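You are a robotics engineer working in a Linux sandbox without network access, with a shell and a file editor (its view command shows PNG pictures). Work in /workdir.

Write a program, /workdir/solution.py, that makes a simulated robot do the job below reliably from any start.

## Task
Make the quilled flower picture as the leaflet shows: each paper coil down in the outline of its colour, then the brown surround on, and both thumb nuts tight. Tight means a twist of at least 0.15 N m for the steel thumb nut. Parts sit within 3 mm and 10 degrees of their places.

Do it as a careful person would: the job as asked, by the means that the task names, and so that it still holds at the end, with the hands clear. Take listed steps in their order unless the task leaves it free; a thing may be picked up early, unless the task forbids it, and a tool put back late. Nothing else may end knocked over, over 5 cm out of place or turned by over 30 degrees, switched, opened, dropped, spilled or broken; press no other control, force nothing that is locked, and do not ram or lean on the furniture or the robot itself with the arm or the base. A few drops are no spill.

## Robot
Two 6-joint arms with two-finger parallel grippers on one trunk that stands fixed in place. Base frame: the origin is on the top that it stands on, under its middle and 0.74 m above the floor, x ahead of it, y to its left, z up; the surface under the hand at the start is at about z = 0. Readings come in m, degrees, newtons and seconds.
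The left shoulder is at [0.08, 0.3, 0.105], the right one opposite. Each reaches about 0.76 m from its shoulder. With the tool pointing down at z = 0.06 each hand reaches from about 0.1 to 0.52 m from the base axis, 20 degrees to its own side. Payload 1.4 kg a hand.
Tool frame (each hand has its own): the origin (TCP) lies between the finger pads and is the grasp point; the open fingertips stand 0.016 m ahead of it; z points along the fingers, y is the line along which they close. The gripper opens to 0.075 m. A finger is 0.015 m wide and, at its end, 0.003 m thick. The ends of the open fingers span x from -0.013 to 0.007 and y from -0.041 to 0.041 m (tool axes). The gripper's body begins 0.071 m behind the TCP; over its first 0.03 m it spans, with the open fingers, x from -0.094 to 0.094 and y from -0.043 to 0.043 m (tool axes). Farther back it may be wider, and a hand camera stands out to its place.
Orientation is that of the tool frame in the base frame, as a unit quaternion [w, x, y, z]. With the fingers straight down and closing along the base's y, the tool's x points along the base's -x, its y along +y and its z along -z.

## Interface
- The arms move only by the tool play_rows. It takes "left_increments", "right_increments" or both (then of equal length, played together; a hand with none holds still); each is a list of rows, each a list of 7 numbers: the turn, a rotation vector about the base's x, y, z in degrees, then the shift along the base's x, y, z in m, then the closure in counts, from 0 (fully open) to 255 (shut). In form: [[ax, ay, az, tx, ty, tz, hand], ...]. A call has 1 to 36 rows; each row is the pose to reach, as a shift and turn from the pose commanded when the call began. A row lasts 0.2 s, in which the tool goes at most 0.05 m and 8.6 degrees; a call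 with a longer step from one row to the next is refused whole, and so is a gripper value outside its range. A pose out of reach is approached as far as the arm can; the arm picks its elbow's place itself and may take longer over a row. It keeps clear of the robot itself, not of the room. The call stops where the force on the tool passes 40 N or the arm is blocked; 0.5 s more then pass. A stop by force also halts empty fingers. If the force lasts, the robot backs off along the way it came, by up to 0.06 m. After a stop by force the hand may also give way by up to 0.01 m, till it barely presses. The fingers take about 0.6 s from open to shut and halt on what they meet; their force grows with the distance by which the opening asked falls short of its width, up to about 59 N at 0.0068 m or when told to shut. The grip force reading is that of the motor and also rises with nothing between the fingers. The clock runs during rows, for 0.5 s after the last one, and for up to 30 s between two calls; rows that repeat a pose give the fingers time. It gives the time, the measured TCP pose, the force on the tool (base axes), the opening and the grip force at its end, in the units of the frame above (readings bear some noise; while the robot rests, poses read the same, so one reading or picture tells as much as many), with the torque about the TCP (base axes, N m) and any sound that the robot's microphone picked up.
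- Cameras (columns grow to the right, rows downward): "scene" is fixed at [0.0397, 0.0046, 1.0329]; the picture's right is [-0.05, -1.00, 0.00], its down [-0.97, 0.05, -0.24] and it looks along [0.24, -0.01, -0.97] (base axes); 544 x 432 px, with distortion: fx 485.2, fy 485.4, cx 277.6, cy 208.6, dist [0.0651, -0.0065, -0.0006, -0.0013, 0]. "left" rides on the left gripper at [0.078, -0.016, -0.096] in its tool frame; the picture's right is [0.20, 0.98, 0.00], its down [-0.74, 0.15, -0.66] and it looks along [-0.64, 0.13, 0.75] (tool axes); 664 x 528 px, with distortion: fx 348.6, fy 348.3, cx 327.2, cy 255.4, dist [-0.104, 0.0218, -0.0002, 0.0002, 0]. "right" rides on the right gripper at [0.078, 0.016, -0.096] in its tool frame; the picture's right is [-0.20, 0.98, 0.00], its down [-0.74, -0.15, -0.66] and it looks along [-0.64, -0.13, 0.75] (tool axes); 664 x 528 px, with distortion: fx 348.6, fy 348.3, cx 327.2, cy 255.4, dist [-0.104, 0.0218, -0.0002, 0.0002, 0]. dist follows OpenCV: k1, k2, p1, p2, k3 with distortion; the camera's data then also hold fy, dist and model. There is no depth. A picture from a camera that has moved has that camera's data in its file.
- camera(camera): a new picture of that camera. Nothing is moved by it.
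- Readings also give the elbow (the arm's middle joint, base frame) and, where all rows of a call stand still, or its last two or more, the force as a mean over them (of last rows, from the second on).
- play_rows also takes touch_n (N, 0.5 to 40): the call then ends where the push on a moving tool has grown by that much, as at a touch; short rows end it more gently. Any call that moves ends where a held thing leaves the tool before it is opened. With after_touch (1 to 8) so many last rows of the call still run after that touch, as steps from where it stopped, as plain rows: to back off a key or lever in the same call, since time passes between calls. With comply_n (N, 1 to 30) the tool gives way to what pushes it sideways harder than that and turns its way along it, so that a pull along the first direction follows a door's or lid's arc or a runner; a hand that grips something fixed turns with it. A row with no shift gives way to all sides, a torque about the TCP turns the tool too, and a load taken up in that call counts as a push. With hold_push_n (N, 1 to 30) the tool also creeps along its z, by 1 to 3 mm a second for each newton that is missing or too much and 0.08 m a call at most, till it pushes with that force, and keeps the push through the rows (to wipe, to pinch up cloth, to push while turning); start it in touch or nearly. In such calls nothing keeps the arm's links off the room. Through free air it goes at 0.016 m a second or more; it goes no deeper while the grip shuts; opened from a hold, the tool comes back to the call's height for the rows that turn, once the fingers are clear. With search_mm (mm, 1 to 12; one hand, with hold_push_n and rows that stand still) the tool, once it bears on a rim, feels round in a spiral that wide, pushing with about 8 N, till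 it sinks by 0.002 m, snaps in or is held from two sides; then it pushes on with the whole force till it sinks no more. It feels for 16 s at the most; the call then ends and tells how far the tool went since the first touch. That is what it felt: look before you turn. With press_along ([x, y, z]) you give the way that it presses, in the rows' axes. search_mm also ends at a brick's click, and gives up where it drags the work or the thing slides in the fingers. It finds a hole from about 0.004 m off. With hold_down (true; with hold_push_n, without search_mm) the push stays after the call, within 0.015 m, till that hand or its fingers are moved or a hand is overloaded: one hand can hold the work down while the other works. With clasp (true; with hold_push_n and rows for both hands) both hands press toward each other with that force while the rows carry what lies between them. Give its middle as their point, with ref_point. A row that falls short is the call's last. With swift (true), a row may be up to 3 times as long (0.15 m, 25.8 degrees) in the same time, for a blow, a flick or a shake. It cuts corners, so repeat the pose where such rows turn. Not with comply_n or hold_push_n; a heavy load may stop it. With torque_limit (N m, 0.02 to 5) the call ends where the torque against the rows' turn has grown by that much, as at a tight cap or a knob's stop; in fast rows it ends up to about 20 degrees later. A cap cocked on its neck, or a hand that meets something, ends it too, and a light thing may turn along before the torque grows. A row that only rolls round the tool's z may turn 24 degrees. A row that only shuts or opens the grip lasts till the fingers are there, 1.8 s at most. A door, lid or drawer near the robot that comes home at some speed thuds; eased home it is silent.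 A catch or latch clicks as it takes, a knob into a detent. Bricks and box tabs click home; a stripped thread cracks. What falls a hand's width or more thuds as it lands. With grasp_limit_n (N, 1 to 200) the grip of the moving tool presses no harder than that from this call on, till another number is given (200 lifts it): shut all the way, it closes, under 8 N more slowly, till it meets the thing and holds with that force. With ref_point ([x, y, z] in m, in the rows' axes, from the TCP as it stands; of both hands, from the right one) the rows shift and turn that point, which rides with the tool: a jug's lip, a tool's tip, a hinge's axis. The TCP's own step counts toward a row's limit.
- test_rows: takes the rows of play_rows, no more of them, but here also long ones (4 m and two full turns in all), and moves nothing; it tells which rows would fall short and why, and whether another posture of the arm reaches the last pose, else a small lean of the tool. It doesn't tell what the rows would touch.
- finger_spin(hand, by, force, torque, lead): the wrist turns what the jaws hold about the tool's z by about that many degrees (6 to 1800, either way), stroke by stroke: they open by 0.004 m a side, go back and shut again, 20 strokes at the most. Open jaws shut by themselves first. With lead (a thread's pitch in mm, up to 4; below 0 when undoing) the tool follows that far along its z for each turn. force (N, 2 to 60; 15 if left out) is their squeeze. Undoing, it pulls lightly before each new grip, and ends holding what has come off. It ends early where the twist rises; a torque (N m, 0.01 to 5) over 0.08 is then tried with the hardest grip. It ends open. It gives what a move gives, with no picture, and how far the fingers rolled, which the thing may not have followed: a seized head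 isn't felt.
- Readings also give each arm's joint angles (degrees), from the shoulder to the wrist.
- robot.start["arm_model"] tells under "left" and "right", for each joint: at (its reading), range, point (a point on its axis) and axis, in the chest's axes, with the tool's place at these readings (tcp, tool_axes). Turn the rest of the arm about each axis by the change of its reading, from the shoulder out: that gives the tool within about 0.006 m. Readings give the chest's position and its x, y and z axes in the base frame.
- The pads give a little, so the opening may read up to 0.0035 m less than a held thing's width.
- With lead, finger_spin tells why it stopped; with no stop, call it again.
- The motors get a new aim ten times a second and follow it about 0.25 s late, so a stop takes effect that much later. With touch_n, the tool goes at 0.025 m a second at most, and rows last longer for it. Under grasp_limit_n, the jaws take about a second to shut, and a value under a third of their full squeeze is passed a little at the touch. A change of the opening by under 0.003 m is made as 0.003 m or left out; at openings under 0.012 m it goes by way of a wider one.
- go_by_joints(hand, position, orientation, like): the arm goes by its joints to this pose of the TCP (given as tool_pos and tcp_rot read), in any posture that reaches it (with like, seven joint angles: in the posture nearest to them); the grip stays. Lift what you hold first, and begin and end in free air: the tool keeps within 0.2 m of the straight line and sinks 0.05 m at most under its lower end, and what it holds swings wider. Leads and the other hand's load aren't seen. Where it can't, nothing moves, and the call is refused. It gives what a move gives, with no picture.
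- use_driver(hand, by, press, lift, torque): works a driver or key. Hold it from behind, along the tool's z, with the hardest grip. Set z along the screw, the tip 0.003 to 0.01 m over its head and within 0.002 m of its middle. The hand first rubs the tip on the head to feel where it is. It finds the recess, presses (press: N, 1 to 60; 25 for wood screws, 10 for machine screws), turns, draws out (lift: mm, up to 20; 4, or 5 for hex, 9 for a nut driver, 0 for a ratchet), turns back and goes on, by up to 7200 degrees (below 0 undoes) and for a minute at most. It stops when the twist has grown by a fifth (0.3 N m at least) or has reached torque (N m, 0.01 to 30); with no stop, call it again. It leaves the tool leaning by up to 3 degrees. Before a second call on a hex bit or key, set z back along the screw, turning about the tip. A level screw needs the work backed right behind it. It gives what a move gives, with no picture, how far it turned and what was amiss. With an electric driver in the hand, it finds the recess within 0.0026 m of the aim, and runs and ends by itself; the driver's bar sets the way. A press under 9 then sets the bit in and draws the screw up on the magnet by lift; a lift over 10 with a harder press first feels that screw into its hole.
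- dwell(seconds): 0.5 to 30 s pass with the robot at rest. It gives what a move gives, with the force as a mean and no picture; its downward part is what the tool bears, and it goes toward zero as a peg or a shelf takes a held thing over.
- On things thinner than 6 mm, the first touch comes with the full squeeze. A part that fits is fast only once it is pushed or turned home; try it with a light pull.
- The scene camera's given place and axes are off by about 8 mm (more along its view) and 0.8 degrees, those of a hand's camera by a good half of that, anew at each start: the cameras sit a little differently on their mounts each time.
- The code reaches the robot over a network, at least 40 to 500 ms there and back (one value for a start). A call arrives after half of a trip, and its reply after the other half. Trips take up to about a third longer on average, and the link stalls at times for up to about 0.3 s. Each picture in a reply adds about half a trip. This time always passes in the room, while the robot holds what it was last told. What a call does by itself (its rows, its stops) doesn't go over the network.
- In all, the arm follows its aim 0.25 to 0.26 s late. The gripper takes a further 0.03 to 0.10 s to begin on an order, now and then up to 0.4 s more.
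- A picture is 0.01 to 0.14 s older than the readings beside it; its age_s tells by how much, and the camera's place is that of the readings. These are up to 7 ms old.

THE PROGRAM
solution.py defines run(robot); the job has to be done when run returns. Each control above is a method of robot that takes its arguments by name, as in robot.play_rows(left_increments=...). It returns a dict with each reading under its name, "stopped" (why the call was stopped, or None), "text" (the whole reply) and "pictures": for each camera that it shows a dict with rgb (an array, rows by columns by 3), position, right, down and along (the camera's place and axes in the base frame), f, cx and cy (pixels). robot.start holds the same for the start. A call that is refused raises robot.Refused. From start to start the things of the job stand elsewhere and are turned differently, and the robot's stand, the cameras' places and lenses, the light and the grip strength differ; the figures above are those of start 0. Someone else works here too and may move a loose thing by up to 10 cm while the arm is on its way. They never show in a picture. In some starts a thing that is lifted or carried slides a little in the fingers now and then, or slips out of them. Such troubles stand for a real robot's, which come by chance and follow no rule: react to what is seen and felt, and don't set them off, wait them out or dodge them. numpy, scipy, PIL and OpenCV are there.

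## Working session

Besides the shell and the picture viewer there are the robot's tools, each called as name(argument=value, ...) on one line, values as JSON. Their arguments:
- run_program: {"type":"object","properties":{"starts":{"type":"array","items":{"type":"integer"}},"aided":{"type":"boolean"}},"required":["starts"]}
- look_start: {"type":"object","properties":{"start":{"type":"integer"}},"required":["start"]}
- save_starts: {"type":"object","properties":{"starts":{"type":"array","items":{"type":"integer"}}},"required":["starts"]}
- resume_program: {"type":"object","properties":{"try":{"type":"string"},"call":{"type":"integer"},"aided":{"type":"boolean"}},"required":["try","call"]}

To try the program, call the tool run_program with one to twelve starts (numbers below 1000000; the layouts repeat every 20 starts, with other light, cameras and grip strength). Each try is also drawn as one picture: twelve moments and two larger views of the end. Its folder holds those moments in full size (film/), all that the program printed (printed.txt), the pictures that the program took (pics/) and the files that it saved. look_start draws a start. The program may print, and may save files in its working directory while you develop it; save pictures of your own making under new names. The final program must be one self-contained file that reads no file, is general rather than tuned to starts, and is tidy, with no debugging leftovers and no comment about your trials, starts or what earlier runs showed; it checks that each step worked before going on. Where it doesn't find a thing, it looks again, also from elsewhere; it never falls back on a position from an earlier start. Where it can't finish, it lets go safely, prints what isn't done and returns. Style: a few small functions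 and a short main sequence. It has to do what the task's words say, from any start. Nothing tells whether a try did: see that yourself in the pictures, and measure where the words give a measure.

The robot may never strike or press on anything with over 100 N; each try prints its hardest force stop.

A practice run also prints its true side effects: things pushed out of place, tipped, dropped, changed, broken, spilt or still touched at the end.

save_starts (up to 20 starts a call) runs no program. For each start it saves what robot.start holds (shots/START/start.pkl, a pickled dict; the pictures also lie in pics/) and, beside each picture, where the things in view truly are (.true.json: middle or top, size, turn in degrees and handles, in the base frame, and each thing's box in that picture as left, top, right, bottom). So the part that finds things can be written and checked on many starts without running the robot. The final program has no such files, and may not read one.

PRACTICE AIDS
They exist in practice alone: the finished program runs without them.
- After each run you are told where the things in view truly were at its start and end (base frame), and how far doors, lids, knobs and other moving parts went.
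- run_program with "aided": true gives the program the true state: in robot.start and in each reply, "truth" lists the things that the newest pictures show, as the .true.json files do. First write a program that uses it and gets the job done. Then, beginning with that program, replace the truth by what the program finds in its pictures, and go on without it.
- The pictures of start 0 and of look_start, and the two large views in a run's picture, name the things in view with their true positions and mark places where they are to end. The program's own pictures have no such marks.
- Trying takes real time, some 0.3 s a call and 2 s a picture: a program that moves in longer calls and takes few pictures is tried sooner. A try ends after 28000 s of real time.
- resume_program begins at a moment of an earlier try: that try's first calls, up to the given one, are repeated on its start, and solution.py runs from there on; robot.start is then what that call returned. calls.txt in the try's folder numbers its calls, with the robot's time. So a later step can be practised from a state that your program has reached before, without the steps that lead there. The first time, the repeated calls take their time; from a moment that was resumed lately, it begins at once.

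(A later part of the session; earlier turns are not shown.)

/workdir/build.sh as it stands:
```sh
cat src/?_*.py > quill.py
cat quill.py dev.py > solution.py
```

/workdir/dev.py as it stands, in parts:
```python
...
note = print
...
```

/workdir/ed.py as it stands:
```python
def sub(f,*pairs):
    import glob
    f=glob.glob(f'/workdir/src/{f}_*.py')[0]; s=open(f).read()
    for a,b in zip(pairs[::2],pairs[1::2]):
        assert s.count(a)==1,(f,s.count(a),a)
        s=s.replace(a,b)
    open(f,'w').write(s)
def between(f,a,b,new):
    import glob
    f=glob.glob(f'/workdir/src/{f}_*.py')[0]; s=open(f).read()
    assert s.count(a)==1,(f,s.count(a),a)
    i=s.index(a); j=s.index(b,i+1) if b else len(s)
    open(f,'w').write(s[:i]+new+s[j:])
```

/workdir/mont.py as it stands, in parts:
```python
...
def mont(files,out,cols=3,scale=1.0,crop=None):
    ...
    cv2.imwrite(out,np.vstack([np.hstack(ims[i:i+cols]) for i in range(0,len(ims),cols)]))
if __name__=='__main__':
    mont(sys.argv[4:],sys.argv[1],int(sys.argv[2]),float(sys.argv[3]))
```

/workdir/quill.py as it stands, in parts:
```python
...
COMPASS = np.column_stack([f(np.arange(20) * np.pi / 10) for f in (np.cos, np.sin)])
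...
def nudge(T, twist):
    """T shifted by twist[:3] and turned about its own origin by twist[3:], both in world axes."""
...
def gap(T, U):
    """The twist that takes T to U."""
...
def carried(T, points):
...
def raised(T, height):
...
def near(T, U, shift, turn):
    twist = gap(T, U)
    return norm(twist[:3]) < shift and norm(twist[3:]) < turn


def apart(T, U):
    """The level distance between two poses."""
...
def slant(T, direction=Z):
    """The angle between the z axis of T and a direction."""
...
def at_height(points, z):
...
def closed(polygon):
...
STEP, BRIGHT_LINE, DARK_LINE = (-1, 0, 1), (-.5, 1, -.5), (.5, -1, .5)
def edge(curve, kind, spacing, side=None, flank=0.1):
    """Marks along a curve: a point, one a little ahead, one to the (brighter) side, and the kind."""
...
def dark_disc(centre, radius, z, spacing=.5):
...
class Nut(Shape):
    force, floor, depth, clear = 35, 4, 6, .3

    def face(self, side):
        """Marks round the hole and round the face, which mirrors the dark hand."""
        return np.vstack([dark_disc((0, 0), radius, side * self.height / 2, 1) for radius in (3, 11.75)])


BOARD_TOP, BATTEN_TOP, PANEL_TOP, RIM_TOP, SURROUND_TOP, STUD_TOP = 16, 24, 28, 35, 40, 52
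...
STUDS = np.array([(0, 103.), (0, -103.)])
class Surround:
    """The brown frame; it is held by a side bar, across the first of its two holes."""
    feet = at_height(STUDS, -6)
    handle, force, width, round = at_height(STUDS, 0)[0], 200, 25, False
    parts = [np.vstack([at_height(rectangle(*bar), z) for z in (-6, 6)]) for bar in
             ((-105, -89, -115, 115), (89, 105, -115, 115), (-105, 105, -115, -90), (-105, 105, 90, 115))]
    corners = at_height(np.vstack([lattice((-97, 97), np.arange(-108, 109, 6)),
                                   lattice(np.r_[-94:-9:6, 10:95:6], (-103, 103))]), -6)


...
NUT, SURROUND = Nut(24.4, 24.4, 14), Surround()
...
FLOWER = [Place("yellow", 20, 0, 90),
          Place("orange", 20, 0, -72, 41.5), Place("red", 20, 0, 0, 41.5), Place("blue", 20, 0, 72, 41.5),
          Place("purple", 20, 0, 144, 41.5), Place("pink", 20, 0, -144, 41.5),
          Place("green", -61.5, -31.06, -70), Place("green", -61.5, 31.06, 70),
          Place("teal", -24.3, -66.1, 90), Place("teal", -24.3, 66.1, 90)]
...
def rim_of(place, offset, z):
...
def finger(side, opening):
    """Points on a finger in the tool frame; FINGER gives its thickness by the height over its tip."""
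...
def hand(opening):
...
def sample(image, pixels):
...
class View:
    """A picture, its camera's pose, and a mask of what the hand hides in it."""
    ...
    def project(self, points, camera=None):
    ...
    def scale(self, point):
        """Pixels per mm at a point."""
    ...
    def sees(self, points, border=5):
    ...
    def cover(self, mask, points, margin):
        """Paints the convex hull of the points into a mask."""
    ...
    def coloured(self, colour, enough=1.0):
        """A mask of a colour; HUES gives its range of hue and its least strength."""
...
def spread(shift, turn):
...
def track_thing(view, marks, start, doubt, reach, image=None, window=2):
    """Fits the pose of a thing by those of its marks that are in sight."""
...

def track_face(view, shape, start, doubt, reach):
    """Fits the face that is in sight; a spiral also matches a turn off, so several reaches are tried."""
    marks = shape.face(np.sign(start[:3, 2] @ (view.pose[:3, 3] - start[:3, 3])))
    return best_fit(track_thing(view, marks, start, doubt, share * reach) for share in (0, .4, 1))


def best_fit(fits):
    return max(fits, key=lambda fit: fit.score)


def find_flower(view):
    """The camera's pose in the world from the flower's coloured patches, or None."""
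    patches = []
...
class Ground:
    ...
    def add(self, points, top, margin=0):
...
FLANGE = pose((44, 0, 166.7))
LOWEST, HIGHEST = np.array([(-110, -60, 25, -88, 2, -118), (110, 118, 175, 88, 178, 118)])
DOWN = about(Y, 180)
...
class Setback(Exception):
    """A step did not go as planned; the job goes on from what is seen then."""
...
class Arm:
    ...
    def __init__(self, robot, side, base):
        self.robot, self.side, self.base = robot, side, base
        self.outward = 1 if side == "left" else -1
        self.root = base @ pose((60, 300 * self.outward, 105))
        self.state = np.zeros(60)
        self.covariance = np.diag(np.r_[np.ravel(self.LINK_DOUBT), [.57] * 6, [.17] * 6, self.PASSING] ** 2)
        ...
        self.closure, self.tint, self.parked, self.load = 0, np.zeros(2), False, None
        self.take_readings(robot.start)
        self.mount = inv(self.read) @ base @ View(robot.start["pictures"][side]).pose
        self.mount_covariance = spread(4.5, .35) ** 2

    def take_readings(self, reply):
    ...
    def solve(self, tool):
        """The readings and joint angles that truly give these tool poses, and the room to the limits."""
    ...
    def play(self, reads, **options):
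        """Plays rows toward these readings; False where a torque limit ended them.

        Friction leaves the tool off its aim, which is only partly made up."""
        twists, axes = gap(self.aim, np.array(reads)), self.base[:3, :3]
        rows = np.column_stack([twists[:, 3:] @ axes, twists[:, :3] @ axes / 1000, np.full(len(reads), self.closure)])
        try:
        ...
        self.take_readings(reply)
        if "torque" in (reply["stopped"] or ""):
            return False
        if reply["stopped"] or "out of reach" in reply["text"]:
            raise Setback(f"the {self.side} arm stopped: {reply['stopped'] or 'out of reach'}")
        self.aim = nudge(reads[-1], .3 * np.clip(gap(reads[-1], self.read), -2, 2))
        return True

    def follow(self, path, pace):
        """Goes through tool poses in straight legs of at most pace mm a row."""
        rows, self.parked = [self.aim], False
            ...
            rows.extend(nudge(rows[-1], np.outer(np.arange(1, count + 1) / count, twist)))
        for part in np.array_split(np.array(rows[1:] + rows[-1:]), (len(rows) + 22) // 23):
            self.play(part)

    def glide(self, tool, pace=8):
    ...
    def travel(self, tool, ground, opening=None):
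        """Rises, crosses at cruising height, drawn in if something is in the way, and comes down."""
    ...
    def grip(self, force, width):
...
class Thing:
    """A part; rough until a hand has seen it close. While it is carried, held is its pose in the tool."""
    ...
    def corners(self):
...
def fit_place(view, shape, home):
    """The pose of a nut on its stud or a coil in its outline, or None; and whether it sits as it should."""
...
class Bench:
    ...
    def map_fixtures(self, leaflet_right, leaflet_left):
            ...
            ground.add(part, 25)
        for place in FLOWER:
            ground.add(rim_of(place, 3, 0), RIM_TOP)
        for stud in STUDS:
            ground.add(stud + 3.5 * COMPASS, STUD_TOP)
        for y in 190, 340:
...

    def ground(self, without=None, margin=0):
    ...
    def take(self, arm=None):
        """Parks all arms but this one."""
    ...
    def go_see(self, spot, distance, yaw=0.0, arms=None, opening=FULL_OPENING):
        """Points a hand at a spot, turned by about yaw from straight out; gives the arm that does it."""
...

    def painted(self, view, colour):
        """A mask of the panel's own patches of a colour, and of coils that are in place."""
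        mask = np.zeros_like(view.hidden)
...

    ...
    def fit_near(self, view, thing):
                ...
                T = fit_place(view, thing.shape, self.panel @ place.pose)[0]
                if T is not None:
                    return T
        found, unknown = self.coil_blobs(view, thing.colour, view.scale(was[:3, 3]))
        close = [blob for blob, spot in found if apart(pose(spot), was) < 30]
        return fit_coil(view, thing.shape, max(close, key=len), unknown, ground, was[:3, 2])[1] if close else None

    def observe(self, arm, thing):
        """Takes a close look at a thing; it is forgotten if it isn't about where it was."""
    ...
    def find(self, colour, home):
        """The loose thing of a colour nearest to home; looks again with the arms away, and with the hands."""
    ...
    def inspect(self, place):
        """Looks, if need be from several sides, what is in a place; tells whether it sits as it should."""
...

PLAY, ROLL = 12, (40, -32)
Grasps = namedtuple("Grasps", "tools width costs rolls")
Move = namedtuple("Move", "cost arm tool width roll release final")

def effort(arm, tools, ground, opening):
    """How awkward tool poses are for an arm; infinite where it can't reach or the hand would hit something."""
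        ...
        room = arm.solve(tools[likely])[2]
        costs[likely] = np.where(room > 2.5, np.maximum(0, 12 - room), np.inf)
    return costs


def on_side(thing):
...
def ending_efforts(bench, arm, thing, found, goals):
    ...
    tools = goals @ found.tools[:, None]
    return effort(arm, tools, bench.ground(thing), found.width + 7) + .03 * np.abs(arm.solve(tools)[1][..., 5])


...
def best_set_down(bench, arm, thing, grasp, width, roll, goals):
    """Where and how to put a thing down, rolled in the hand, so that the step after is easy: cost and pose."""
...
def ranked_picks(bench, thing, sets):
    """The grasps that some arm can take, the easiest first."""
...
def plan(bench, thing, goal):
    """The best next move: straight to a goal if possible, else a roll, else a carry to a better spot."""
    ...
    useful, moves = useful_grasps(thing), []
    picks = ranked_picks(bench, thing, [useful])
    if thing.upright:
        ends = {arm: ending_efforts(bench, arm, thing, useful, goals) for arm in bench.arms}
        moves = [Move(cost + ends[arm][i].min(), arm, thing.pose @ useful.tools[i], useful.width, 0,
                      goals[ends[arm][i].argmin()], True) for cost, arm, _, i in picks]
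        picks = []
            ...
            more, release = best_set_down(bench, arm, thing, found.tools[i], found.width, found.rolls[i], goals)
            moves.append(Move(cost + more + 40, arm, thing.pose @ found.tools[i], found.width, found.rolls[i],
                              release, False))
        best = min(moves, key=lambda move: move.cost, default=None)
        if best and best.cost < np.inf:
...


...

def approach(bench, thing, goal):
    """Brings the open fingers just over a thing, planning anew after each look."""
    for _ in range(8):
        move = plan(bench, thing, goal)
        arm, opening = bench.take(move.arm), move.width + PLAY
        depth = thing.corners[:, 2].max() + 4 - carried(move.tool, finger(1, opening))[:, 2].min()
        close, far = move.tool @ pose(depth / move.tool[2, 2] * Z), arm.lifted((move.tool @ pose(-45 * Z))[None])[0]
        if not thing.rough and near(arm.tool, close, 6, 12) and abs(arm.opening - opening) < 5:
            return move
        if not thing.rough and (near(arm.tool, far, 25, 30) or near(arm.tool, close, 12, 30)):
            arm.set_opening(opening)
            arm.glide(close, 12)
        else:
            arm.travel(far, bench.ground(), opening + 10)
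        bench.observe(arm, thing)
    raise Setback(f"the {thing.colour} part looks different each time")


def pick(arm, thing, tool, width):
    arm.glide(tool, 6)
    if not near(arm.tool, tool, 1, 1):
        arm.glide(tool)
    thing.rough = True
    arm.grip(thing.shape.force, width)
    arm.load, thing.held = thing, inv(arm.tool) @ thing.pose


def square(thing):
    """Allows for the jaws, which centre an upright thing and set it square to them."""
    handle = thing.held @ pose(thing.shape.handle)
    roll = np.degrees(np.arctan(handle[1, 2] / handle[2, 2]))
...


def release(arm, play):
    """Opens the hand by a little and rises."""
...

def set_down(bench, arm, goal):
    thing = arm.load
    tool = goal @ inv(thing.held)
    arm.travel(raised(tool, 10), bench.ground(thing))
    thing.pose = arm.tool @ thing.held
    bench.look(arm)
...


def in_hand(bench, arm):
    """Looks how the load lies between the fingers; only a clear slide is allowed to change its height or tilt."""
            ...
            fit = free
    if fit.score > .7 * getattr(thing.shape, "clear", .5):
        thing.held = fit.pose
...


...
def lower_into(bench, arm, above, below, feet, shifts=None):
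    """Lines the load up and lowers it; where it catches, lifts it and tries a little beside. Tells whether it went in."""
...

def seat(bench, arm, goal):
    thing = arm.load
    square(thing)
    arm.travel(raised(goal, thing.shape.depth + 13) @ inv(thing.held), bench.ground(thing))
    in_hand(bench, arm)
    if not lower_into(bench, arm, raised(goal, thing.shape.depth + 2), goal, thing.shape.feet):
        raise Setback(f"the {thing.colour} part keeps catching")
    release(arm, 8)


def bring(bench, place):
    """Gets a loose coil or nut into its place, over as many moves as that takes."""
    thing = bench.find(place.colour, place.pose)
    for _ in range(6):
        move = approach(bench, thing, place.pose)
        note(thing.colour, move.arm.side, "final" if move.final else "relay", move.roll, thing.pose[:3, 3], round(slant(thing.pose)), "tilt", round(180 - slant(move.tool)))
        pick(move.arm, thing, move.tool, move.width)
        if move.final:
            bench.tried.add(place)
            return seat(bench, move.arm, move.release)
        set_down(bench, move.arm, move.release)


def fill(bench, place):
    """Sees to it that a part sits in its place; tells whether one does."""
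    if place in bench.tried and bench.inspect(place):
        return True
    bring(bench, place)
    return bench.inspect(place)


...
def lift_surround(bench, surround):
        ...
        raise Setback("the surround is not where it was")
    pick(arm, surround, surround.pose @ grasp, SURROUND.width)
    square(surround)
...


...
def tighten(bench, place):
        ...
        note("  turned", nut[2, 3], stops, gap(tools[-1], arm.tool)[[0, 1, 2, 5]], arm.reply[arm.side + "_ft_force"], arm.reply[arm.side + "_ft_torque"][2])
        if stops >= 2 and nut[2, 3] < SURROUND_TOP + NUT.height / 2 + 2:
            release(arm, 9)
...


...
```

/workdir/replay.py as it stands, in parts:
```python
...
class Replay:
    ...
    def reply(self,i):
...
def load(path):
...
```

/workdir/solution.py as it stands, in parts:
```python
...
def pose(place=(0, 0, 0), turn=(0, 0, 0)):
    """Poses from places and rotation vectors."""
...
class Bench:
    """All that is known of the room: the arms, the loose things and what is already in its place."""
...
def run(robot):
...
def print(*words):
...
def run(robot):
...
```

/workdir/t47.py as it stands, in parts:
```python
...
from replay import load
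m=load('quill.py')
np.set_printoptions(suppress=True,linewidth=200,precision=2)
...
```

```bash
cd /workdir; python t48.py runs/013_start6 40 60; python t46.py runs/013_start6 40-50 | cut -c1-120; python t49.py runs/013_start6 45,48,54,57 .6
```

```text
41 orange [  -1.4 -437.1    8.5] z [-0.0, 0.0, 1.0] yaw -19 | (array([  -2., -436.,    9.]), -18.0, 180) | right 18 roll 0 head 71 tilt 0 [-20.  17. 109.  52.  91.   1.]
44 orange [  -2.6 -436.9    8.7] z [0.0, -0.0, -1.0] yaw -18 | (array([  -2., -436.,    9.]), -18.0, 180) | right 50 roll 72 head -18 tilt 40 [ -5.  12. 119.  57. 130. 108.]
46 orange [  -3.7 -440.1    8.9] z [-0.0, -0.01, -1.0] yaw -18 | (array([  -2., -436.,    9.]), -18.0, 180) | right 50 roll 72 head -18 tilt 40 [ -5.  12. 119.  57. 130. 108.]
51 orange [  -1.3 -437.     8.5] z [-0.0, 0.0, 1.0] yaw -19 | (array([  -2., -436.,    9.]), -18.0, 180) | right 21 roll 0 head 71 tilt 0 [-20.  17. 108.  52.  91.   1.]
53 orange [  -2.6 -436.9    8.7] z [0.0, -0.0, -1.0] yaw -18 | (array([  -2., -436.,    9.]), -18.0, 180) | right 51 roll 72 head -18 tilt 40 [ -5.  12. 118.  57. 130. 109.]
55 orange [  -2.4 -435.4    8.2] z [-0.0, 0.0, -1.0] yaw -17 | (array([  -2., -436.,    9.]), -18.0, 180) | right 51 roll 72 head -17 tilt 40 [ -5.  12. 119.  57. 130. 109.]
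60 orange [  -1.4 -437.     8.5] z [-0.0, 0.0, 1.0] yaw -18 | (array([  -2., -436.,    9.]), -18.0, 180) | right 21 roll 0 head 72 tilt 0 [-20.  17. 108.  52.  91.   0.]
40 cam right
41 cam scene
42 right 13 last [  72.2 -272.7    1.7] 99 pos [ 425.6 -227.1   95.4] F [3.9, 0.6, 0.6] w 0.0449 t 99.7 None
43 right 12 last [ -89.  -177.6   -8.6] 99 pos [ 336.1 -402.5   87.6] F [1.5, -1.8, -0.7] w 0.0449 t 103.0 None
44 cam right
45 right 17 last [ 8.1 35.3 -0. ] 44 pos [ 344.5 -368.2   87.5] F [-0.1, 0.2, -1.3] w 0.062 t 108.2 None
46 cam right
47 right 6 last [ -5.  -16.4 -50.6] 78 pos [ 339.3 -382.8   36.8] F [0.3, 0.0, 0.8] w 0.0521 t 111.3 None
48 cam right
49 right 13 last [-105.5  -68.6   79.3] 78 pos [ 234.3 -453.7  116.2] F [2.8, -1.8, 2.6] w 0.0521 t 115.6 None
50 right 12 last [-131.3  -23.8   38.4] 78 pos [ 103.1 -478.   155.3] F [1.0, -1.3, 1.4] w 0.0521 t 118.9 None

48 tool [   4.3 -413.6   36.4] step [ 0.9  2.9 -1.2  0.5 -0.   0.3] panel [-0.1 -0.   0.   0.   0.   0. ] 53
57 tool [   3.5 -413.    37. ] step [ 0.1  0.1 -0.3  0.   0.   0.1] panel [-0.1 -0.   0.   0.   0.   0. ] 53
```

View /workdir/v/a.png

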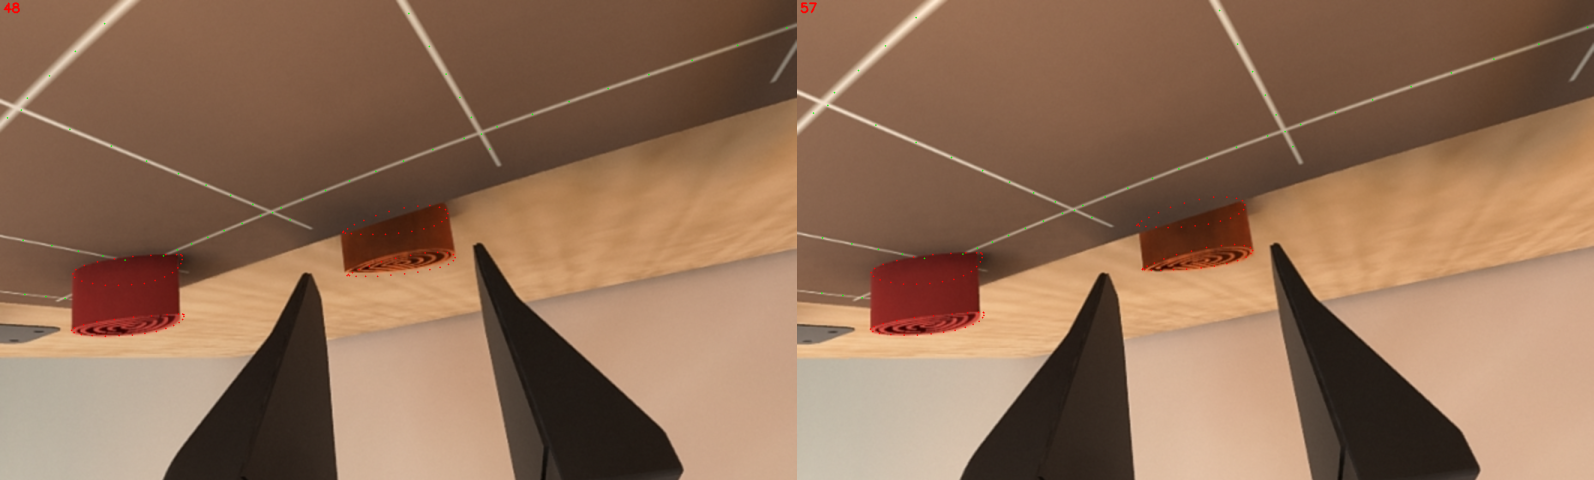

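```bash
cd /workdir; cat > t50.py <<'E'
# collects views (with located camera) near the studs after the surround is on
import sys, io, contextlib
from replay import *
folder=sys.argv[1]
m=load(folder+'/solution.py'); r=Replay(folder)
L=r.entries
pc=np.array([t for t in L[0][2]['truth'] if t['name']=='picture panel'][0]['centre'])*1000; pc[2]=0
data=[]
ol=m.Bench.look
def look(bench,arm):
    view=ol(bench,arm)
    tr=L[r.i][2].get('truth',[])
    nuts=[np.array(t['centre'])*1000-pc for t in tr if 'nut' in t['name']]
    sur=[np.array(t['centre'])*1000-pc for t in tr if 'surround' in t['name']]
    if sur and abs(sur[0][1])<5 and sur[0][2]<36:
        data.append(dict(i=r.i,file=r.files[r.i],pic={k:v for k,v in L[r.i][2]['pictures'][arm.side].items()},pose=view.pose.copy(),hidden=np.packbits(view.hidden),tint=arm.tint,panel=bench.panel.copy(),nuts=nuts,tool=arm.tool,mount=arm.mount,opening=arm.opening,held=None if arm.load is None else arm.load.held.copy(),load=arm.load and arm.load.colour))
    return view
m.Bench.look=look
try:
    with contextlib.redirect_stdout(io.StringIO()): m.run(r)
except Done: pass
pickle.dump(data,open('v/nuts_'+folder.split('/')[-1]+'.pkl','wb')); print(len(data))
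E
ls runs | tr '\n' ' '; python t50.py runs/013_start0 & python t50.py runs/013_start13; wait; for s in 2 4 7 10; do tail -2 runs/012_start$s/printed.txt | cut -c1-150; done
```

```text
002_start1 003_start0 004_start0 005_start0 005_start12 005_start7 005_start9 006_start12 007_start10 007_start3 007_start4 007_start6 009_start2 009_start3 009_start6 009_start7 010_start3 010_start8 011_start10 011_start2 011_start4 011_start7 012_start10 012_start2 012_start4 012_start7 013_start0 013_start1 013_start13 013_start6 81
105
[307]   nut 0.48 [  2.5 103.   51.5] [-1.1 -0.4 -0.5 -0.1  0.  -0.4] [-0.3  0.2 -1.2]
[310] cpu 12 robot time 624.5

[56] cpu 4 robot time 107.2
[145] steel left relay 0.0 [ 192.3 -161.2   22.2] 0 tilt 30
[151] cpu 11 robot time 231.8
[194]   turned 14 -67.5 [ -0.9  -3.4   0.2   0.5  -0.  153.1] [2.3, -0.5, 1.7] [0.0, 0.03, -0.09] 23.7
[197] cpu 8 robot time 362.7
```

```bash
cd /workdir; cat > t51.py <<'E'
import pickle,glob,cv2,numpy as np,sys
from replay import load
from mont import mont
m=load('quill.py')
def views(pattern='v/nuts_*.pkl'):
    for f in sorted(glob.glob(pattern)):
        for d in pickle.load(open(f,'rb')):
            v=m.View(dict(d['pic'],rgb=cv2.imread(d['file'])[...,::-1]),d['tint']); v.pose=d['pose']; v.hidden=np.unpackbits(d['hidden']).reshape(v.hidden.shape)
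            yield f[7:-4],d,v
def cases():
    for f,d,v in views():
        if d['load']: continue
        for place in m.NUTS:
            home=d['panel']@place.pose
            if np.linalg.norm(home[:3,3]-v.pose[:3,3])<230 and v.sees(home[None,:3,3]+(0,0,7),30).all():
                on=[n[2] for n in d['nuts'] if np.linalg.norm(n[:2]-home[:2,3])<4]
                yield f,d,v,home,(on[0] if on else None)
if __name__=='__main__':
    ims=[]
    for k,(f,d,v,home,z) in enumerate(cases()):
        p=v.project(home[None,:3,3]+(0,0,2))[0].astype(int); im=cv2.getRectSubPix(v.rgb[...,::-1].astype(np.uint8),(110,110),(float(p[0]),float(p[1]))).copy()
        T=m.fit_place(v,m.NUT,home)[0]
        cv2.putText(im,f"{d['i']} {z and round(z)} {T is not None and round(T[2,3])}",(1,10),0,.35,(0,255,255),1); ims.append(im)
    print(len(ims)); mont(ims,'v/a.png',12,1.3)
E
python t51.py
```

```text
80
```

View /workdir/v/a.png

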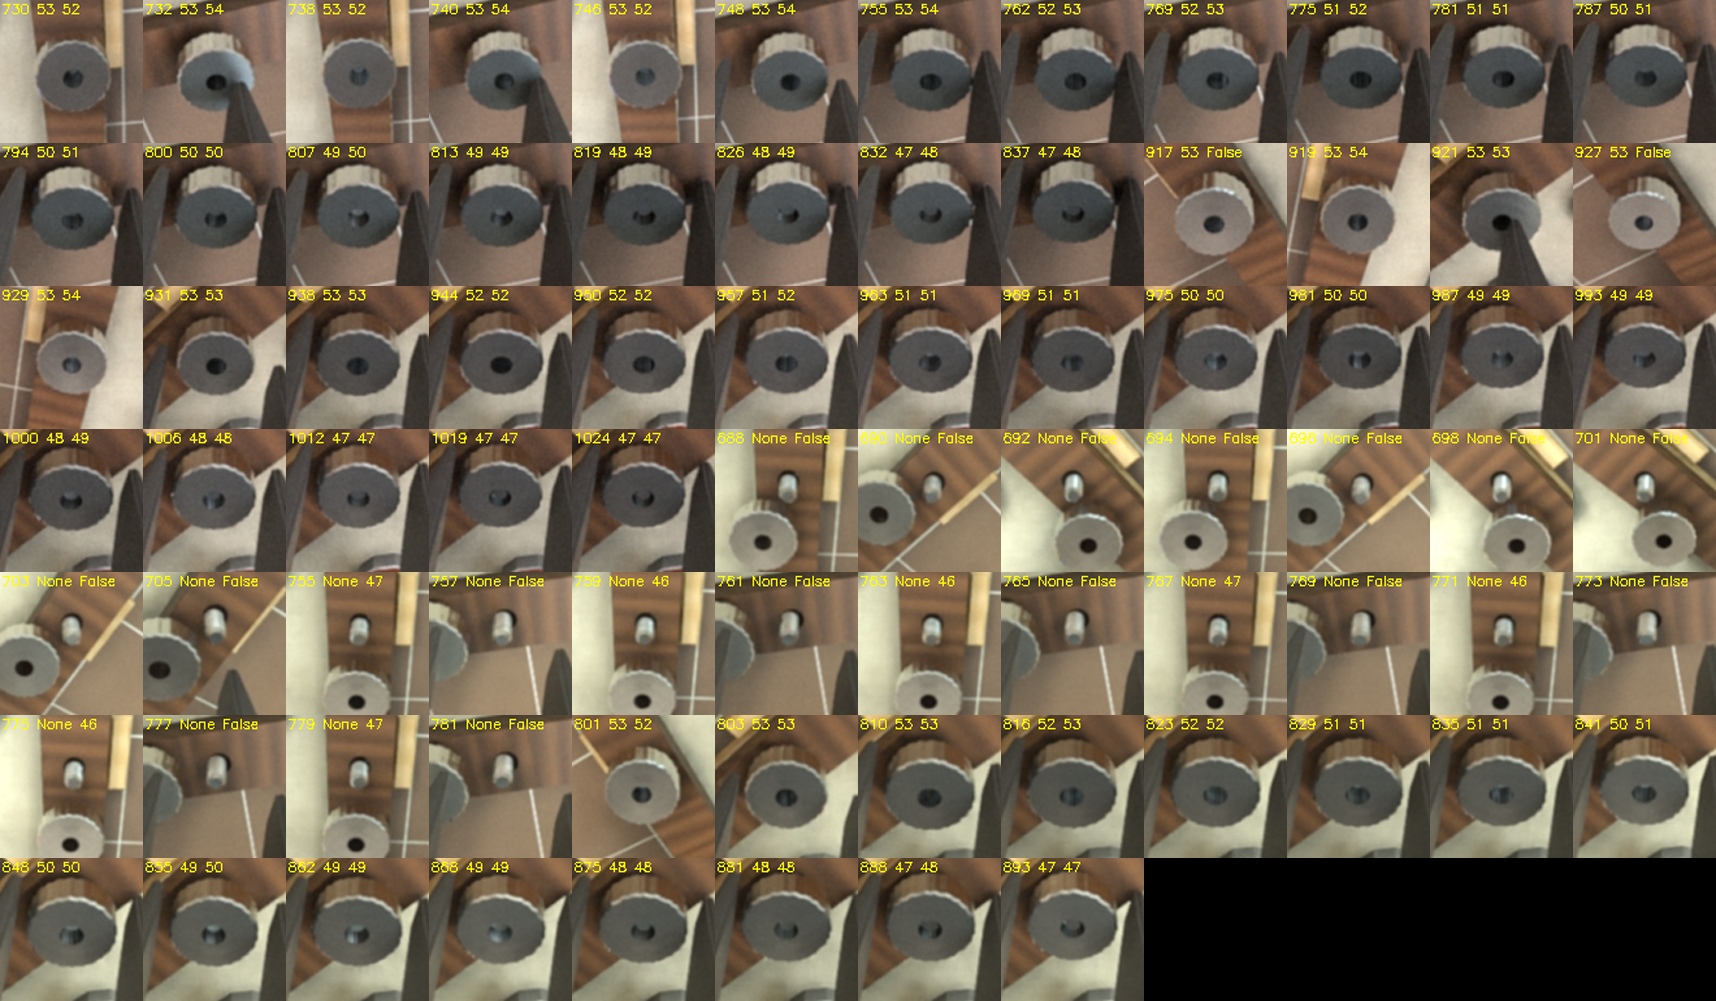

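```bash
cd /workdir; cat > t52.py <<'E'
from t51 import *
from numpy.linalg import norm
np.set_printoptions(suppress=True,linewidth=200,precision=2)
ring=m.dark_disc((0,0),11.75,7,1); hole=m.dark_disc((0,0),3,7,1); hole[:,3]*=-1
marks=np.vstack([ring,hole])
ann=m.at_height(np.vstack([r*m.COMPASS for r in (5,7.5,10)]),7)
def fit(v,start,doubt,reach):
    px=v.project(m.carried(start,ann)); img=norm(v.log-np.median(m.sample(v.log,px),0),axis=-1)
    return m.best_fit(m.track_thing(v,marks,start,doubt,s*reach,img) for s in (0,.4,1))
def grey(v,T):
    p=m.carried(T,ann); p=p[v.sees(p)]
    c=m.sample(v.chroma,v.project(p)); return np.percentile(c[:,0]-c[:,1],80) if len(p)>10 else 9
rows=[]
for f,d,v,home,z in cases():
    F=m.best_fit(fit(v,m.raised(home,-s),m.spread((.3,.3,2),0),2) for s in (0,3,6))
    rows.append((d['i'],z or 0,F.pose[2,3],F.score,F.found.mean(),grey(v,F.pose)))
R=np.array(rows); on=R[R[:,1]>0]; off=R[R[:,1]==0]
print('on: zerr',np.percentile(on[:,2]-on[:,1],[0,10,50,90,100]),'score',np.percentile(on[:,3],[0,10,50,100]),'grey',np.percentile(on[:,5],[0,50,90,100]))
print('off: score',np.percentile(off[:,3],[0,50,100]),'grey',np.percentile(off[:,5],[0,10,50,100]))
# in hand
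for f,d,v in views():
    if d['load']=='steel':
        t=min(d['nuts'],key=lambda n:norm(n-d['tool'][:3,3])); true=(np.linalg.inv(d['tool'])@np.r_[t,1])[:3]
        if d['i']%6>1: continue
        v.pose=d['mount']; v.hidden[:]=0
        start=m.pose(true+(1,0,0))@m.DOWN
        F=fit(v,start,m.spread((1.5,.7,0),0),5); G=fit(v,F.pose,m.spread((3,1,3),(3,10,0)),8); O=m.track_face(v,m.NUT,start,m.spread((1.5,.7,0),0),5)
        print(f[-7:],d['i'],true,'new',round(F.score,2),(F.pose[:3,3]-true)[:2],'old',round(O.score,2),(O.pose[:3,3]-true)[:2],'free',round(G.score,2),m.gap(F.pose,G.pose)[:5])
E
python t52.py
```

```text
on: zerr [0.1  0.49 1.16 1.98 3.64] score [0.68 0.78 0.84 0.94] grey [0.04 0.12 0.13 0.2 ]
off: score [-0.01  0.11  0.34] grey [0.38 0.39 0.54 0.59]
_start0 673 [-2.49  0.06 12.66] new 0.6 [0.43 0.17] old 0.55 [0.41 0.04] free 0.6 [ 0.22 -0.09 -0.52  0.54 -1.1 ]
_start0 679 [-2.29  0.76 12.77] new 0.61 [-0.01 -0.43] old 0.44 [-0.09 -0.49] free 0.58 [ 0.84  0.12 -0.88 -1.71  1.36]
_start0 685 [-1.81  0.45 12.21] new 0.66 [-0.19 -0.18] old 0.39 [-0.29 -0.27] free 0.7 [-1.56  0.29  1.83  0.23 -1.35]
_start0 691 [-1.96  0.6  12.72] new 0.65 [-0.38 -0.24] old 0.4 [-0.5  -0.29] free 0.59 [ 0.52 -0.07 -0.37 -0.03  1.45]
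_start0 697 [-2.18 -0.17 11.94] new 0.62 [0.38 0.38] old 0.42 [0.29 0.3 ] free 0.57 [0.09 0.03 0.4  0.09 1.96]
_start0 703 [-2.18 -0.02 11.85] new 0.66 [0.44 0.29] old 0.38 [0.34 0.15] free 0.65 [-0.93  0.19  1.5  -0.12  0.86]
_start0 709 [-2.08 -0.11 12.37] new 0.66 [-0.06  0.45] old 0.37 [-0.14  0.35] free 0.62 [ 0.19  0.09  0.29 -0.39  1.97]
_start0 715 [-1.97  0.8  12.29] new 0.69 [-0.04 -0.46] old 0.34 [-0.13 -0.51] free 0.71 [-1.1   0.21  1.44 -0.02 -0.55]
_start0 721 [-1.86 -0.29 12.27] new 0.69 [-0.07  0.61] old 0.38 [-0.22  0.57] free 0.64 [ 0.1   0.08  0.04 -0.51  0.94]
_start0 852 [-0.58  0.56 11.86] new 0.51 [ 0.32 -0.48] old 0.67 [ 0.38 -0.44] free 0.54 [ 0.94 -0.52 -1.2   1.91  0.38]
_start0 858 [-0.65  0.57 12.24] new 0.66 [ 0.11 -0.34] old 0.77 [ 0.13 -0.37] free 0.7 [ 1.06 -0.57 -1.38  2.11  0.25]
_start0 864 [-0.92  1.25 12.7 ] new 0.68 [-0.2  -0.98] old 0.7 [-0.18 -1.06] free 0.67 [ 1.85 -0.45 -2.02  0.15  2.35]
_start0 870 [-0.69  1.23 12.1 ] new 0.68 [-0.01 -1.11] old 0.67 [ 0.02 -1.14] free 0.68 [ 1.73 -0.4  -1.75  0.2   2.76]
_start0 876 [-0.48  1.19 11.78] new 0.69 [ 0.01 -1.14] old 0.67 [ 0.03 -1.11] free 0.68 [ 1.38 -0.34 -1.28  0.58  2.8 ]
_start0 882 [-0.15  0.43 12.12] new 0.67 [-0.58 -0.3 ] old 0.61 [-0.58 -0.25] free 0.68 [ 1.31 -0.41 -1.21  1.22  2.46]
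_start0 888 [-0.34  1.23 11.69] new 0.67 [-0.06 -1.14] old 0.65 [-0.07 -1.19] free 0.69 [ 1.11 -0.35 -0.92  0.93  2.74]
_start0 894 [-0.2   1.42 12.39] new 0.68 [-0.7  -1.21] old 0.65 [-0.7  -1.26] free 0.67 [ 1.53 -0.39 -1.53  0.49  2.7 ]
_start0 900 [-0.3   1.36 12.24] new 0.69 [-0.41 -0.99] old 0.63 [-0.52 -1.19] free 0.69 [ 0.77 -0.38 -0.77  0.4   2.02]
_start0 906 [-0.18  1.16 11.96] new 0.7 [-0.41 -1.01] old 0.63 [-0.43 -1.08] free 0.69 [ 1.17 -0.33 -0.99  0.74  2.98]
_start0 912 [-0.45  1.26 12.03] new 0.65 [-0.24 -1.02] old 0.59 [-0.25 -0.97] free 0.65 [ 0.89 -0.36 -0.61  1.05  2.59]
start13 666 [-1.33 -0.04 13.29] new 0.64 [0.53 0.2 ] old 0.49 [0.52 0.15] free 0.65 [-0.54 -0.07  0.4   0.88 -1.55]
start13 672 [-0.69 -0.26 13.22] new 0.63 [-0.06  0.46] old 0.51 [-0.09  0.35] free 0.64 [-0.54  0.14  0.52 -0.47 -0.91]
start13 678 [-1.03  0.06  9.12] new 0.36 [3.91 1.55] old 0.12 [ 7.49 -0.22] free 0.41 [ 1.66 -0.32 -2.03 -1.28 -0.29]
start13 684 [-0.35  0.18  9.02] new 0.37 [3.26 1.24] old 0.05 [8.07 0.5 ] free 0.43 [ 1.67 -0.11 -1.97 -1.54 -0.18]
start13 709 [-0.32 -0.01 12.17] new 0.62 [ 0.44 -0.01] old 0.52 [0.37 0.08] free 0.64 [-0.11 -0.12  0.27  0.93  0.39]
start13 715 [-0.75  0.28 12.82] new 0.64 [ 0.42 -0.2 ] old 0.54 [ 0.39 -0.26] free 0.65 [-0.22 -0.08  0.34  1.04 -0.  ]
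start13 721 [-0.73  0.11  9.49] new 0.43 [1.87 0.31] old -0.0 [-1.72  0.94] free 0.42 [ 3.34 -0.65 -3.76  1.43  5.23]
start13 727 [-0.03 -0.16  9.49] new 0.44 [1.55 0.55] old 0.03 [ 8.08 -0.54] free 0.52 [ 4.06 -0.79 -5.48  1.   10.93]
start13 733 [-0.09 -0.36  9.17] new 0.44 [1.68 0.72] old 0.02 [-0.65  1.41] free 0.48 [ 3.99 -0.82 -5.13  0.16 10.74]
start13 739 [-0.76  0.01  9.72] new 0.43 [1.71 0.53] old 0.01 [-0.33  1.14] free 0.46 [ 4.34 -0.92 -5.18  1.55  9.05]
start13 745 [-0.31 -0.48  9.71] new 0.41 [1.5  0.61] old 0.06 [7.88 0.54] free 0.48 [ 3.65 -0.45 -4.74  1.29  9.44]
start13 751 [-0.05  0.09  9.27] new 0.44 [ 3.18 -0.19] old 0.1 [ 7.96 -1.58] free 0.45 [-1.68  0.72  2.06 -3.07 -1.15]
start13 793 [-1.4   1.19 10.52] new 0.54 [ 0.6  -1.25] old 0.59 [ 0.63 -1.25] free 0.58 [ 1.34 -0.39 -1.57  0.92  0.98]
```

```bash
cd /workdir; cp -r src src_v3; cat > e5.py <<'E'
from ed import *
sub('a','''    force, floor, depth, clear = 35, 4, 6, .3

    def face(self, side):
        """Marks round the hole and round the face, which mirrors the dark hand."""
        return np.vstack([dark_disc((0, 0), radius, side * self.height / 2, 1) for radius in (3, 11.75)])
''','''    force, floor, depth, clear = 35, 4, 6, .5

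    def face(self, side):
        """Marks round the hole and round the face."""
        rings = closed(3 * COMPASS), closed(11.75 * COMPASS[::-1])
        return np.vstack([edge(at_height(ring, side * self.height / 2), STEP, 1) for ring in rings])
''',
'''    handle, force, width, round = at_height(STUDS, 0)[0], 200, 25, False''',
'''    handle, force, width, round, clear = at_height(STUDS, 0)[0], 200, 25, False, .5''')
between('b','def track_face','def best_fit','''def track_face(view, shape, start, doubt, reach):
    """Fits the face that is in sight; a spiral also matches a turn off, so several reaches are tried.

    A nut's face mirrors what is over it, so its edges are sought where the picture gets unlike that face."""
    side, image = np.sign(start[:3, 2] @ (view.pose[:3, 3] - start[:3, 3])), view.grey
    if shape is NUT:
        face = view.project(carried(start, at_height(7.5 * COMPASS, side * NUT.height / 2)))
        image = norm(view.log - np.median(sample(view.log, face), 0), axis=-1)
    return best_fit(track_thing(view, shape.face(side), start, doubt, share * reach, image) for share in (0, .4, 1))


''')
sub('c','(-110, -60, 25, -88, 2, -118), (110, 118, 175, 88, 178, 118)','(-110, -52, 25, -88, 2, -118), (110, 118, 156, 88, 178, 118)',
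'''        self.take_readings(robot.start)
''','''        self.trim, self.dead_ends = np.zeros(6), []
        self.take_readings(robot.start)
''',
'''        Friction leaves the tool off its aim, which is only partly made up."""
        twists, axes = gap(self.aim, np.array(reads)), self.base[:3, :3]
''','''        The trim makes up for the mean amount by which friction leaves the free tool off its command."""
        twists, axes = gap(self.aim, np.array(reads)), self.base[:3, :3]
''',
'''        if "torque" in (reply["stopped"] or ""):
            return False
        if reply["stopped"] or "out of reach" in reply["text"]:
            raise Setback(f"the {self.side} arm stopped: {reply['stopped'] or 'out of reach'}")
        self.aim = nudge(reads[-1], .3 * np.clip(gap(reads[-1], self.read), -2, 2))
        return True
''','''        stopped = reply["stopped"] or "out of reach" * ("out of reach" in reply["text"])
        if stopped:
            self.trim = np.zeros(6)
            if "torque" in stopped:
                return False
            raise Setback(f"the {self.side} arm stopped: {stopped}")
        short = gap(reads[-1], self.read)
        change = .3 * short * (norm((short + self.trim)[:3]) < 2.5)
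        self.aim, self.trim = nudge(reads[-1], change), self.trim + change
        return True
''',
'''        for part in np.array_split(np.array(rows[1:] + rows[-1:]), (len(rows) + 22) // 23):
            self.play(part)
''','''        self.dead_ends.append(path[-1])
        for part in np.array_split(np.array(rows[1:] + rows[-1:]), (len(rows) + 22) // 23):
            self.play(part)
        self.dead_ends.pop()
''',
'''        """Goes through tool poses in straight legs of at most pace mm a row."""''',
'''        """Goes through tool poses in straight legs of at most pace mm a row; an end not reached is noted."""''')
sub('e','''        for place in FLOWER:
            if place.colour == colour:
                view.cover(mask, np.vstack([rim_of(place, 1.5, z) for z in (PANEL_TOP, RIM_TOP)]), 1)
''','''        for place in FLOWER:
            if place.colour == colour and not self.occupied(view, place):
                view.cover(mask, np.vstack([rim_of(place, 1.5, z) for z in (PANEL_TOP, RIM_TOP)]), 1)
''',
'''    def painted(self, view, colour):
''','''    def occupied(self, view, place):
        """Whether a close picture shows a coil that hides part of its outline's rim."""
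        rim = view.project(carried(self.panel, rim_of(place, 2.2, RIM_TOP)))
        hidden = sample(view.coloured(place.colour), rim).mean()
        return view.scale(place.pose[:3, 3]) > 1.4 and view.sees(place.pose[None, :3, 3], 30).all() and hidden > .2

    def painted(self, view, colour):
''',
'''            if T is not None:
                break
        self.placed.pop(place, None)
        if T is not None:
''','''            if T is None and place.shape is not NUT and self.occupied(view, place):
                T = raised(place.pose, place.shape.depth)
            if T is not None:
                break
        self.placed.pop(place, None)
        if T is not None:
''')
sub('f','''        costs[likely] = np.where(room > 2.5, np.maximum(0, 12 - room), np.inf)
''','''        costs[likely] = np.where(room > 2.5, np.maximum(0, 12 - room), np.inf)
    for end in arm.dead_ends:
        costs += 40 * near(tools, end, 35, 25)
''',
'''    return effort(arm, tools, bench.ground(thing), found.width + 7) + .03 * np.abs(arm.solve(tools)[1][..., 5])
''','''    costs = effort(arm, raised(tools, np.reshape((0, thing.shape.depth + HOVER), (2, 1, 1))), bench.ground(thing),
                   found.width + 7)
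    return costs.max(0) + .03 * np.abs(arm.solve(tools)[1][..., 5])
''',
'PLAY, ROLL = 12, (40, -32)','PLAY, HOVER, ROLL = 12, 13, (40, -32)',
'''    picks = ranked_picks(bench, thing, [useful])
    if thing.upright:
''','''    picks = ranked_picks(bench, thing, [useful] if abs((slant(thing.pose) + 45) % 90 - 45) < 8 else [])
    if thing.upright:
''')
sub('a','''    return norm(twist[:3]) < shift and norm(twist[3:]) < turn''','''    return (norm(twist[..., :3], axis=-1) < shift) & (norm(twist[..., 3:], axis=-1) < turn)''')
between('g','def approach','def square','''def approach(bench, thing, goal):
    """Looks at a thing from above, plans the next move, and checks from just over the thing where it lies."""
    for _ in range(2):
        bench.observe(bench.go_see(thing.pose[:3, 3], 60), thing)
        move = plan(bench, thing, goal)
        arm, opening = bench.take(move.arm), move.width + PLAY
        depth = thing.corners[:, 2].max() + 4 - carried(move.tool, finger(1, opening))[:, 2].min()
        arm.travel(move.tool @ pose(depth / move.tool[2, 2] * Z), bench.ground(), opening)
        fit = track_face(bench.look(arm), thing.shape, thing.pose, spread((2, 2, .7), (1, 1, 4)), 5)
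        note("  close", fit.score, gap(thing.pose, fit.pose))
        if fit.score > .8 * thing.shape.clear:
            shift = pose((fit.pose - thing.pose)[:3, 3])
            thing.pose = shift @ thing.pose
            return move._replace(tool=shift @ move.tool)
    return move


def pick(bench, arm, thing, tool, width):
    arm.glide(tool, 6)
    if not near(arm.tool, tool, 1, 1):
        arm.glide(tool)
    thing.rough = True
    arm.grip(thing.shape.force, width)
    before = arm.tool
    bench.look(arm)
    note("  gripped", gap(tool, arm.tool)[:3], gap(before, arm.tool)[:3])
    arm.load, thing.held = thing, inv(arm.tool) @ thing.pose


''')
between('g','def seat','def fill','''def seat(bench, arm, goal):
    """Puts the load into its place; tells whether it went in, and still holds it if not."""
    thing = arm.load
    square(thing)
    arm.travel(raised(goal, thing.shape.depth + HOVER) @ inv(thing.held), bench.ground(thing))
    in_hand(bench, arm)
    seated = lower_into(bench, arm, raised(goal, thing.shape.depth + 2.5), goal, thing.shape.feet)
    if seated:
        release(arm, 8)
    return seated


def bring(bench, place):
    """Gets a loose coil or nut into its place, over as many moves as that takes; if it catches, grasps it anew."""
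    thing = bench.find(place.colour, place.pose)
    for _ in range(6):
        _, arm, tool, width, goal, final = approach(bench, thing, place.pose)
        note(thing.colour, arm.side, "final" if final else "relay", thing.pose[:3, 3], round(slant(thing.pose)), "tilt", round(180 - slant(tool)))
        pick(bench, arm, thing, tool, width)
        if final:
            bench.tried.add(place)
            if seat(bench, arm, goal):
                return
            note("Setback: keeps catching")
            goal = best_set_down(bench, arm, thing, inv(thing.held), width, 0, goal[None])[1]
        set_down(bench, arm, goal)


''')
sub('g','.7 * getattr(thing.shape, "clear", .5)','.7 * thing.shape.clear',
'pick(arm, surround,','pick(bench, arm, surround,',
'NUT.height / 2 + 2:','NUT.height / 2 + 3:',
'''def set_down(bench, arm, goal):
    thing = arm.load
''','''def set_down(bench, arm, goal):
    if goal is None:
        raise Setback("there is no room to put a part down")
    thing = arm.load
''')
sub('f','"cost arm tool width roll release final"','"cost arm tool width release final"',
'''thing.pose @ useful.tools[i], useful.width, 0,
''','''thing.pose @ useful.tools[i], useful.width,
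''',
'''            moves.append(Move(cost + more + 40, arm, thing.pose @ found.tools[i], found.width, found.rolls[i],
                              release, False))
''','''            moves.append(Move(cost + more + 40, arm, thing.pose @ found.tools[i], found.width, release, False))
''')
E
python e5.py && sh build.sh && python names.py quill.py | cut -c1-150; python - <<'E'
import sys; sys.path.insert(0,'/workdir')
from t51 import *
R=[(z or 0,(lambda F:(F.score,F.pose[2,3]))(m.best_fit(m.track_face(v,m.NUT,m.raised(home,-s),m.spread((.3,.3,2),0),2) for s in (0,3,6)))) for f,d,v,home,z in cases()]
print(min(s[0] for z,s in R if z),max(s[0] for z,s in R if not z),np.percentile([s[1]-z for z,s in R if z],[0,50,90,100]))
E
```

```text
undefined note in fit_surround
undefined note in fit_bar
undefined note in inspect
undefined note in approach
undefined note in pick
undefined note in in_hand
undefined note in carry_to
undefined note in bring
undefined note in lift_surround
undefined note in tighten
unused set()
unused methods []
long lines [593, 795, 862, 1111, 1122, 1165, 1445, 1474, 1584]
0.6846285056922892 0.3434824727143828 [0.12411421 1.17039823 2.04307004 3.67381996]
```

```bash
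cd /workdir; cat > e5.py <<'E'
from ed import *
between('e','    def inspect','\n\n\n' if False else None,'''    def inspect(self, place):
        """Looks, if need be from several sides, what is in a place; tells whether it sits as it should."""
        found = None
        for yaw in 0, 45, -45:
            view = self.look(self.go_see(place.pose[:3, 3], 55, yaw))
            T, sits = fit_place(view, place.shape, self.panel @ place.pose)
            note("inspect", place.colour, sits, None if T is None else gap(self.panel @ place.pose, T)[:3], None if T is None else slant(T))
            if T is not None:
                found = T
            elif found is None and place.shape is not NUT and self.occupied(view, place):
                found = raised(place.pose, place.shape.depth)
            if sits:
                break
        self.placed.pop(place, None)
        if found is not None:
            self.things = [thing for thing in self.things if thing.colour != place.colour or apart(thing.pose, found) > 16]
            if sits:
                self.placed[place] = Thing(place.colour, self.panel @ place.pose, rough=False)
            else:
                self.things.insert(0, Thing(place.colour, found))
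        return sits


''')
E
python e5.py && sh build.sh && python names.py quill.py | grep -v "undefined note"; cat > t53.py <<'E'
import sys, io, contextlib
from replay import *
folder='runs/013_start0'
m=load(folder+'/solution.py'); r=Replay(folder,620); q=load('quill.py'); q.note=lambda *a:0
out=sys.stdout
ol=m.Bench.look
res={True:[],False:[]}
L=r.entries
pc=np.array([t for t in L[0][2]['truth'] if t['name']=='picture panel'][0]['centre'])*1000; pc[2]=0
def look(bench,arm):
    view=ol(bench,arm)
    if arm.load is None and arm.opening>70:
        for p in q.FLOWER:
            if view.scale(p.pose[:3,3])>1.4 and view.sees(p.pose[None,:3,3],30).all():
                occ=any(np.linalg.norm((np.array(t['centre'])*1000-pc-p.pose[:3,3])[:2])<8 for t in L[r.i][2]['truth'] if 'coil' in t['name'])
                rim=view.project(q.carried(bench.panel,q.rim_of(p,2.2,35)))
                res[occ].append((round(float(q.sample(view.coloured(p.colour),rim).mean()),2),r.i,p.colour))
                if r.i in (303,305,307,310) and p.colour=='teal': print(res[occ][-1],occ,file=out)
    return view
m.Bench.look=look
try:
    with contextlib.redirect_stdout(io.StringIO()): m.run(r)
except Done: pass
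print(sorted(res[True])[:12],len(res[True])); print(sorted(res[False])[-12:],len(res[False]))
E
python t53.py
```

```text
unused set()
unused methods []
long lines [593, 795, 862, 1111, 1122, 1166, 1175, 1448, 1477, 1587]
(0.29, 303, 'teal') True
(0.36, 305, 'teal') True
(0.0, 305, 'teal') False
(0.29, 307, 'teal') True
(0.0, 307, 'teal') False
[(0.14, 303, 'purple'), (0.14, 305, 'blue'), (0.14, 312, 'purple'), (0.14, 314, 'blue'), (0.14, 402, 'purple'), (0.14, 615, 'red'), (0.14, 617, 'blue'), (0.21, 314, 'orange'), (0.21, 314, 'red'), (0.21, 587, 'yellow'), (0.21, 601, 'yellow'), (0.21, 603, 'purple')] 193
[(0.0, 198, 'green'), (0.0, 198, 'teal'), (0.0, 198, 'teal'), (0.0, 223, 'green'), (0.0, 223, 'teal'), (0.0, 223, 'teal'), (0.0, 246, 'teal'), (0.0, 246, 'teal'), (0.0, 305, 'teal'), (0.0, 307, 'teal'), (0.0, 314, 'teal'), (0.0, 316, 'teal')] 29
```

```bash
cd /workdir; sed -i 's/and hidden > .2$/and hidden > .1/' src/e_bench.py; sh build.sh
```

```text
(no output)
```

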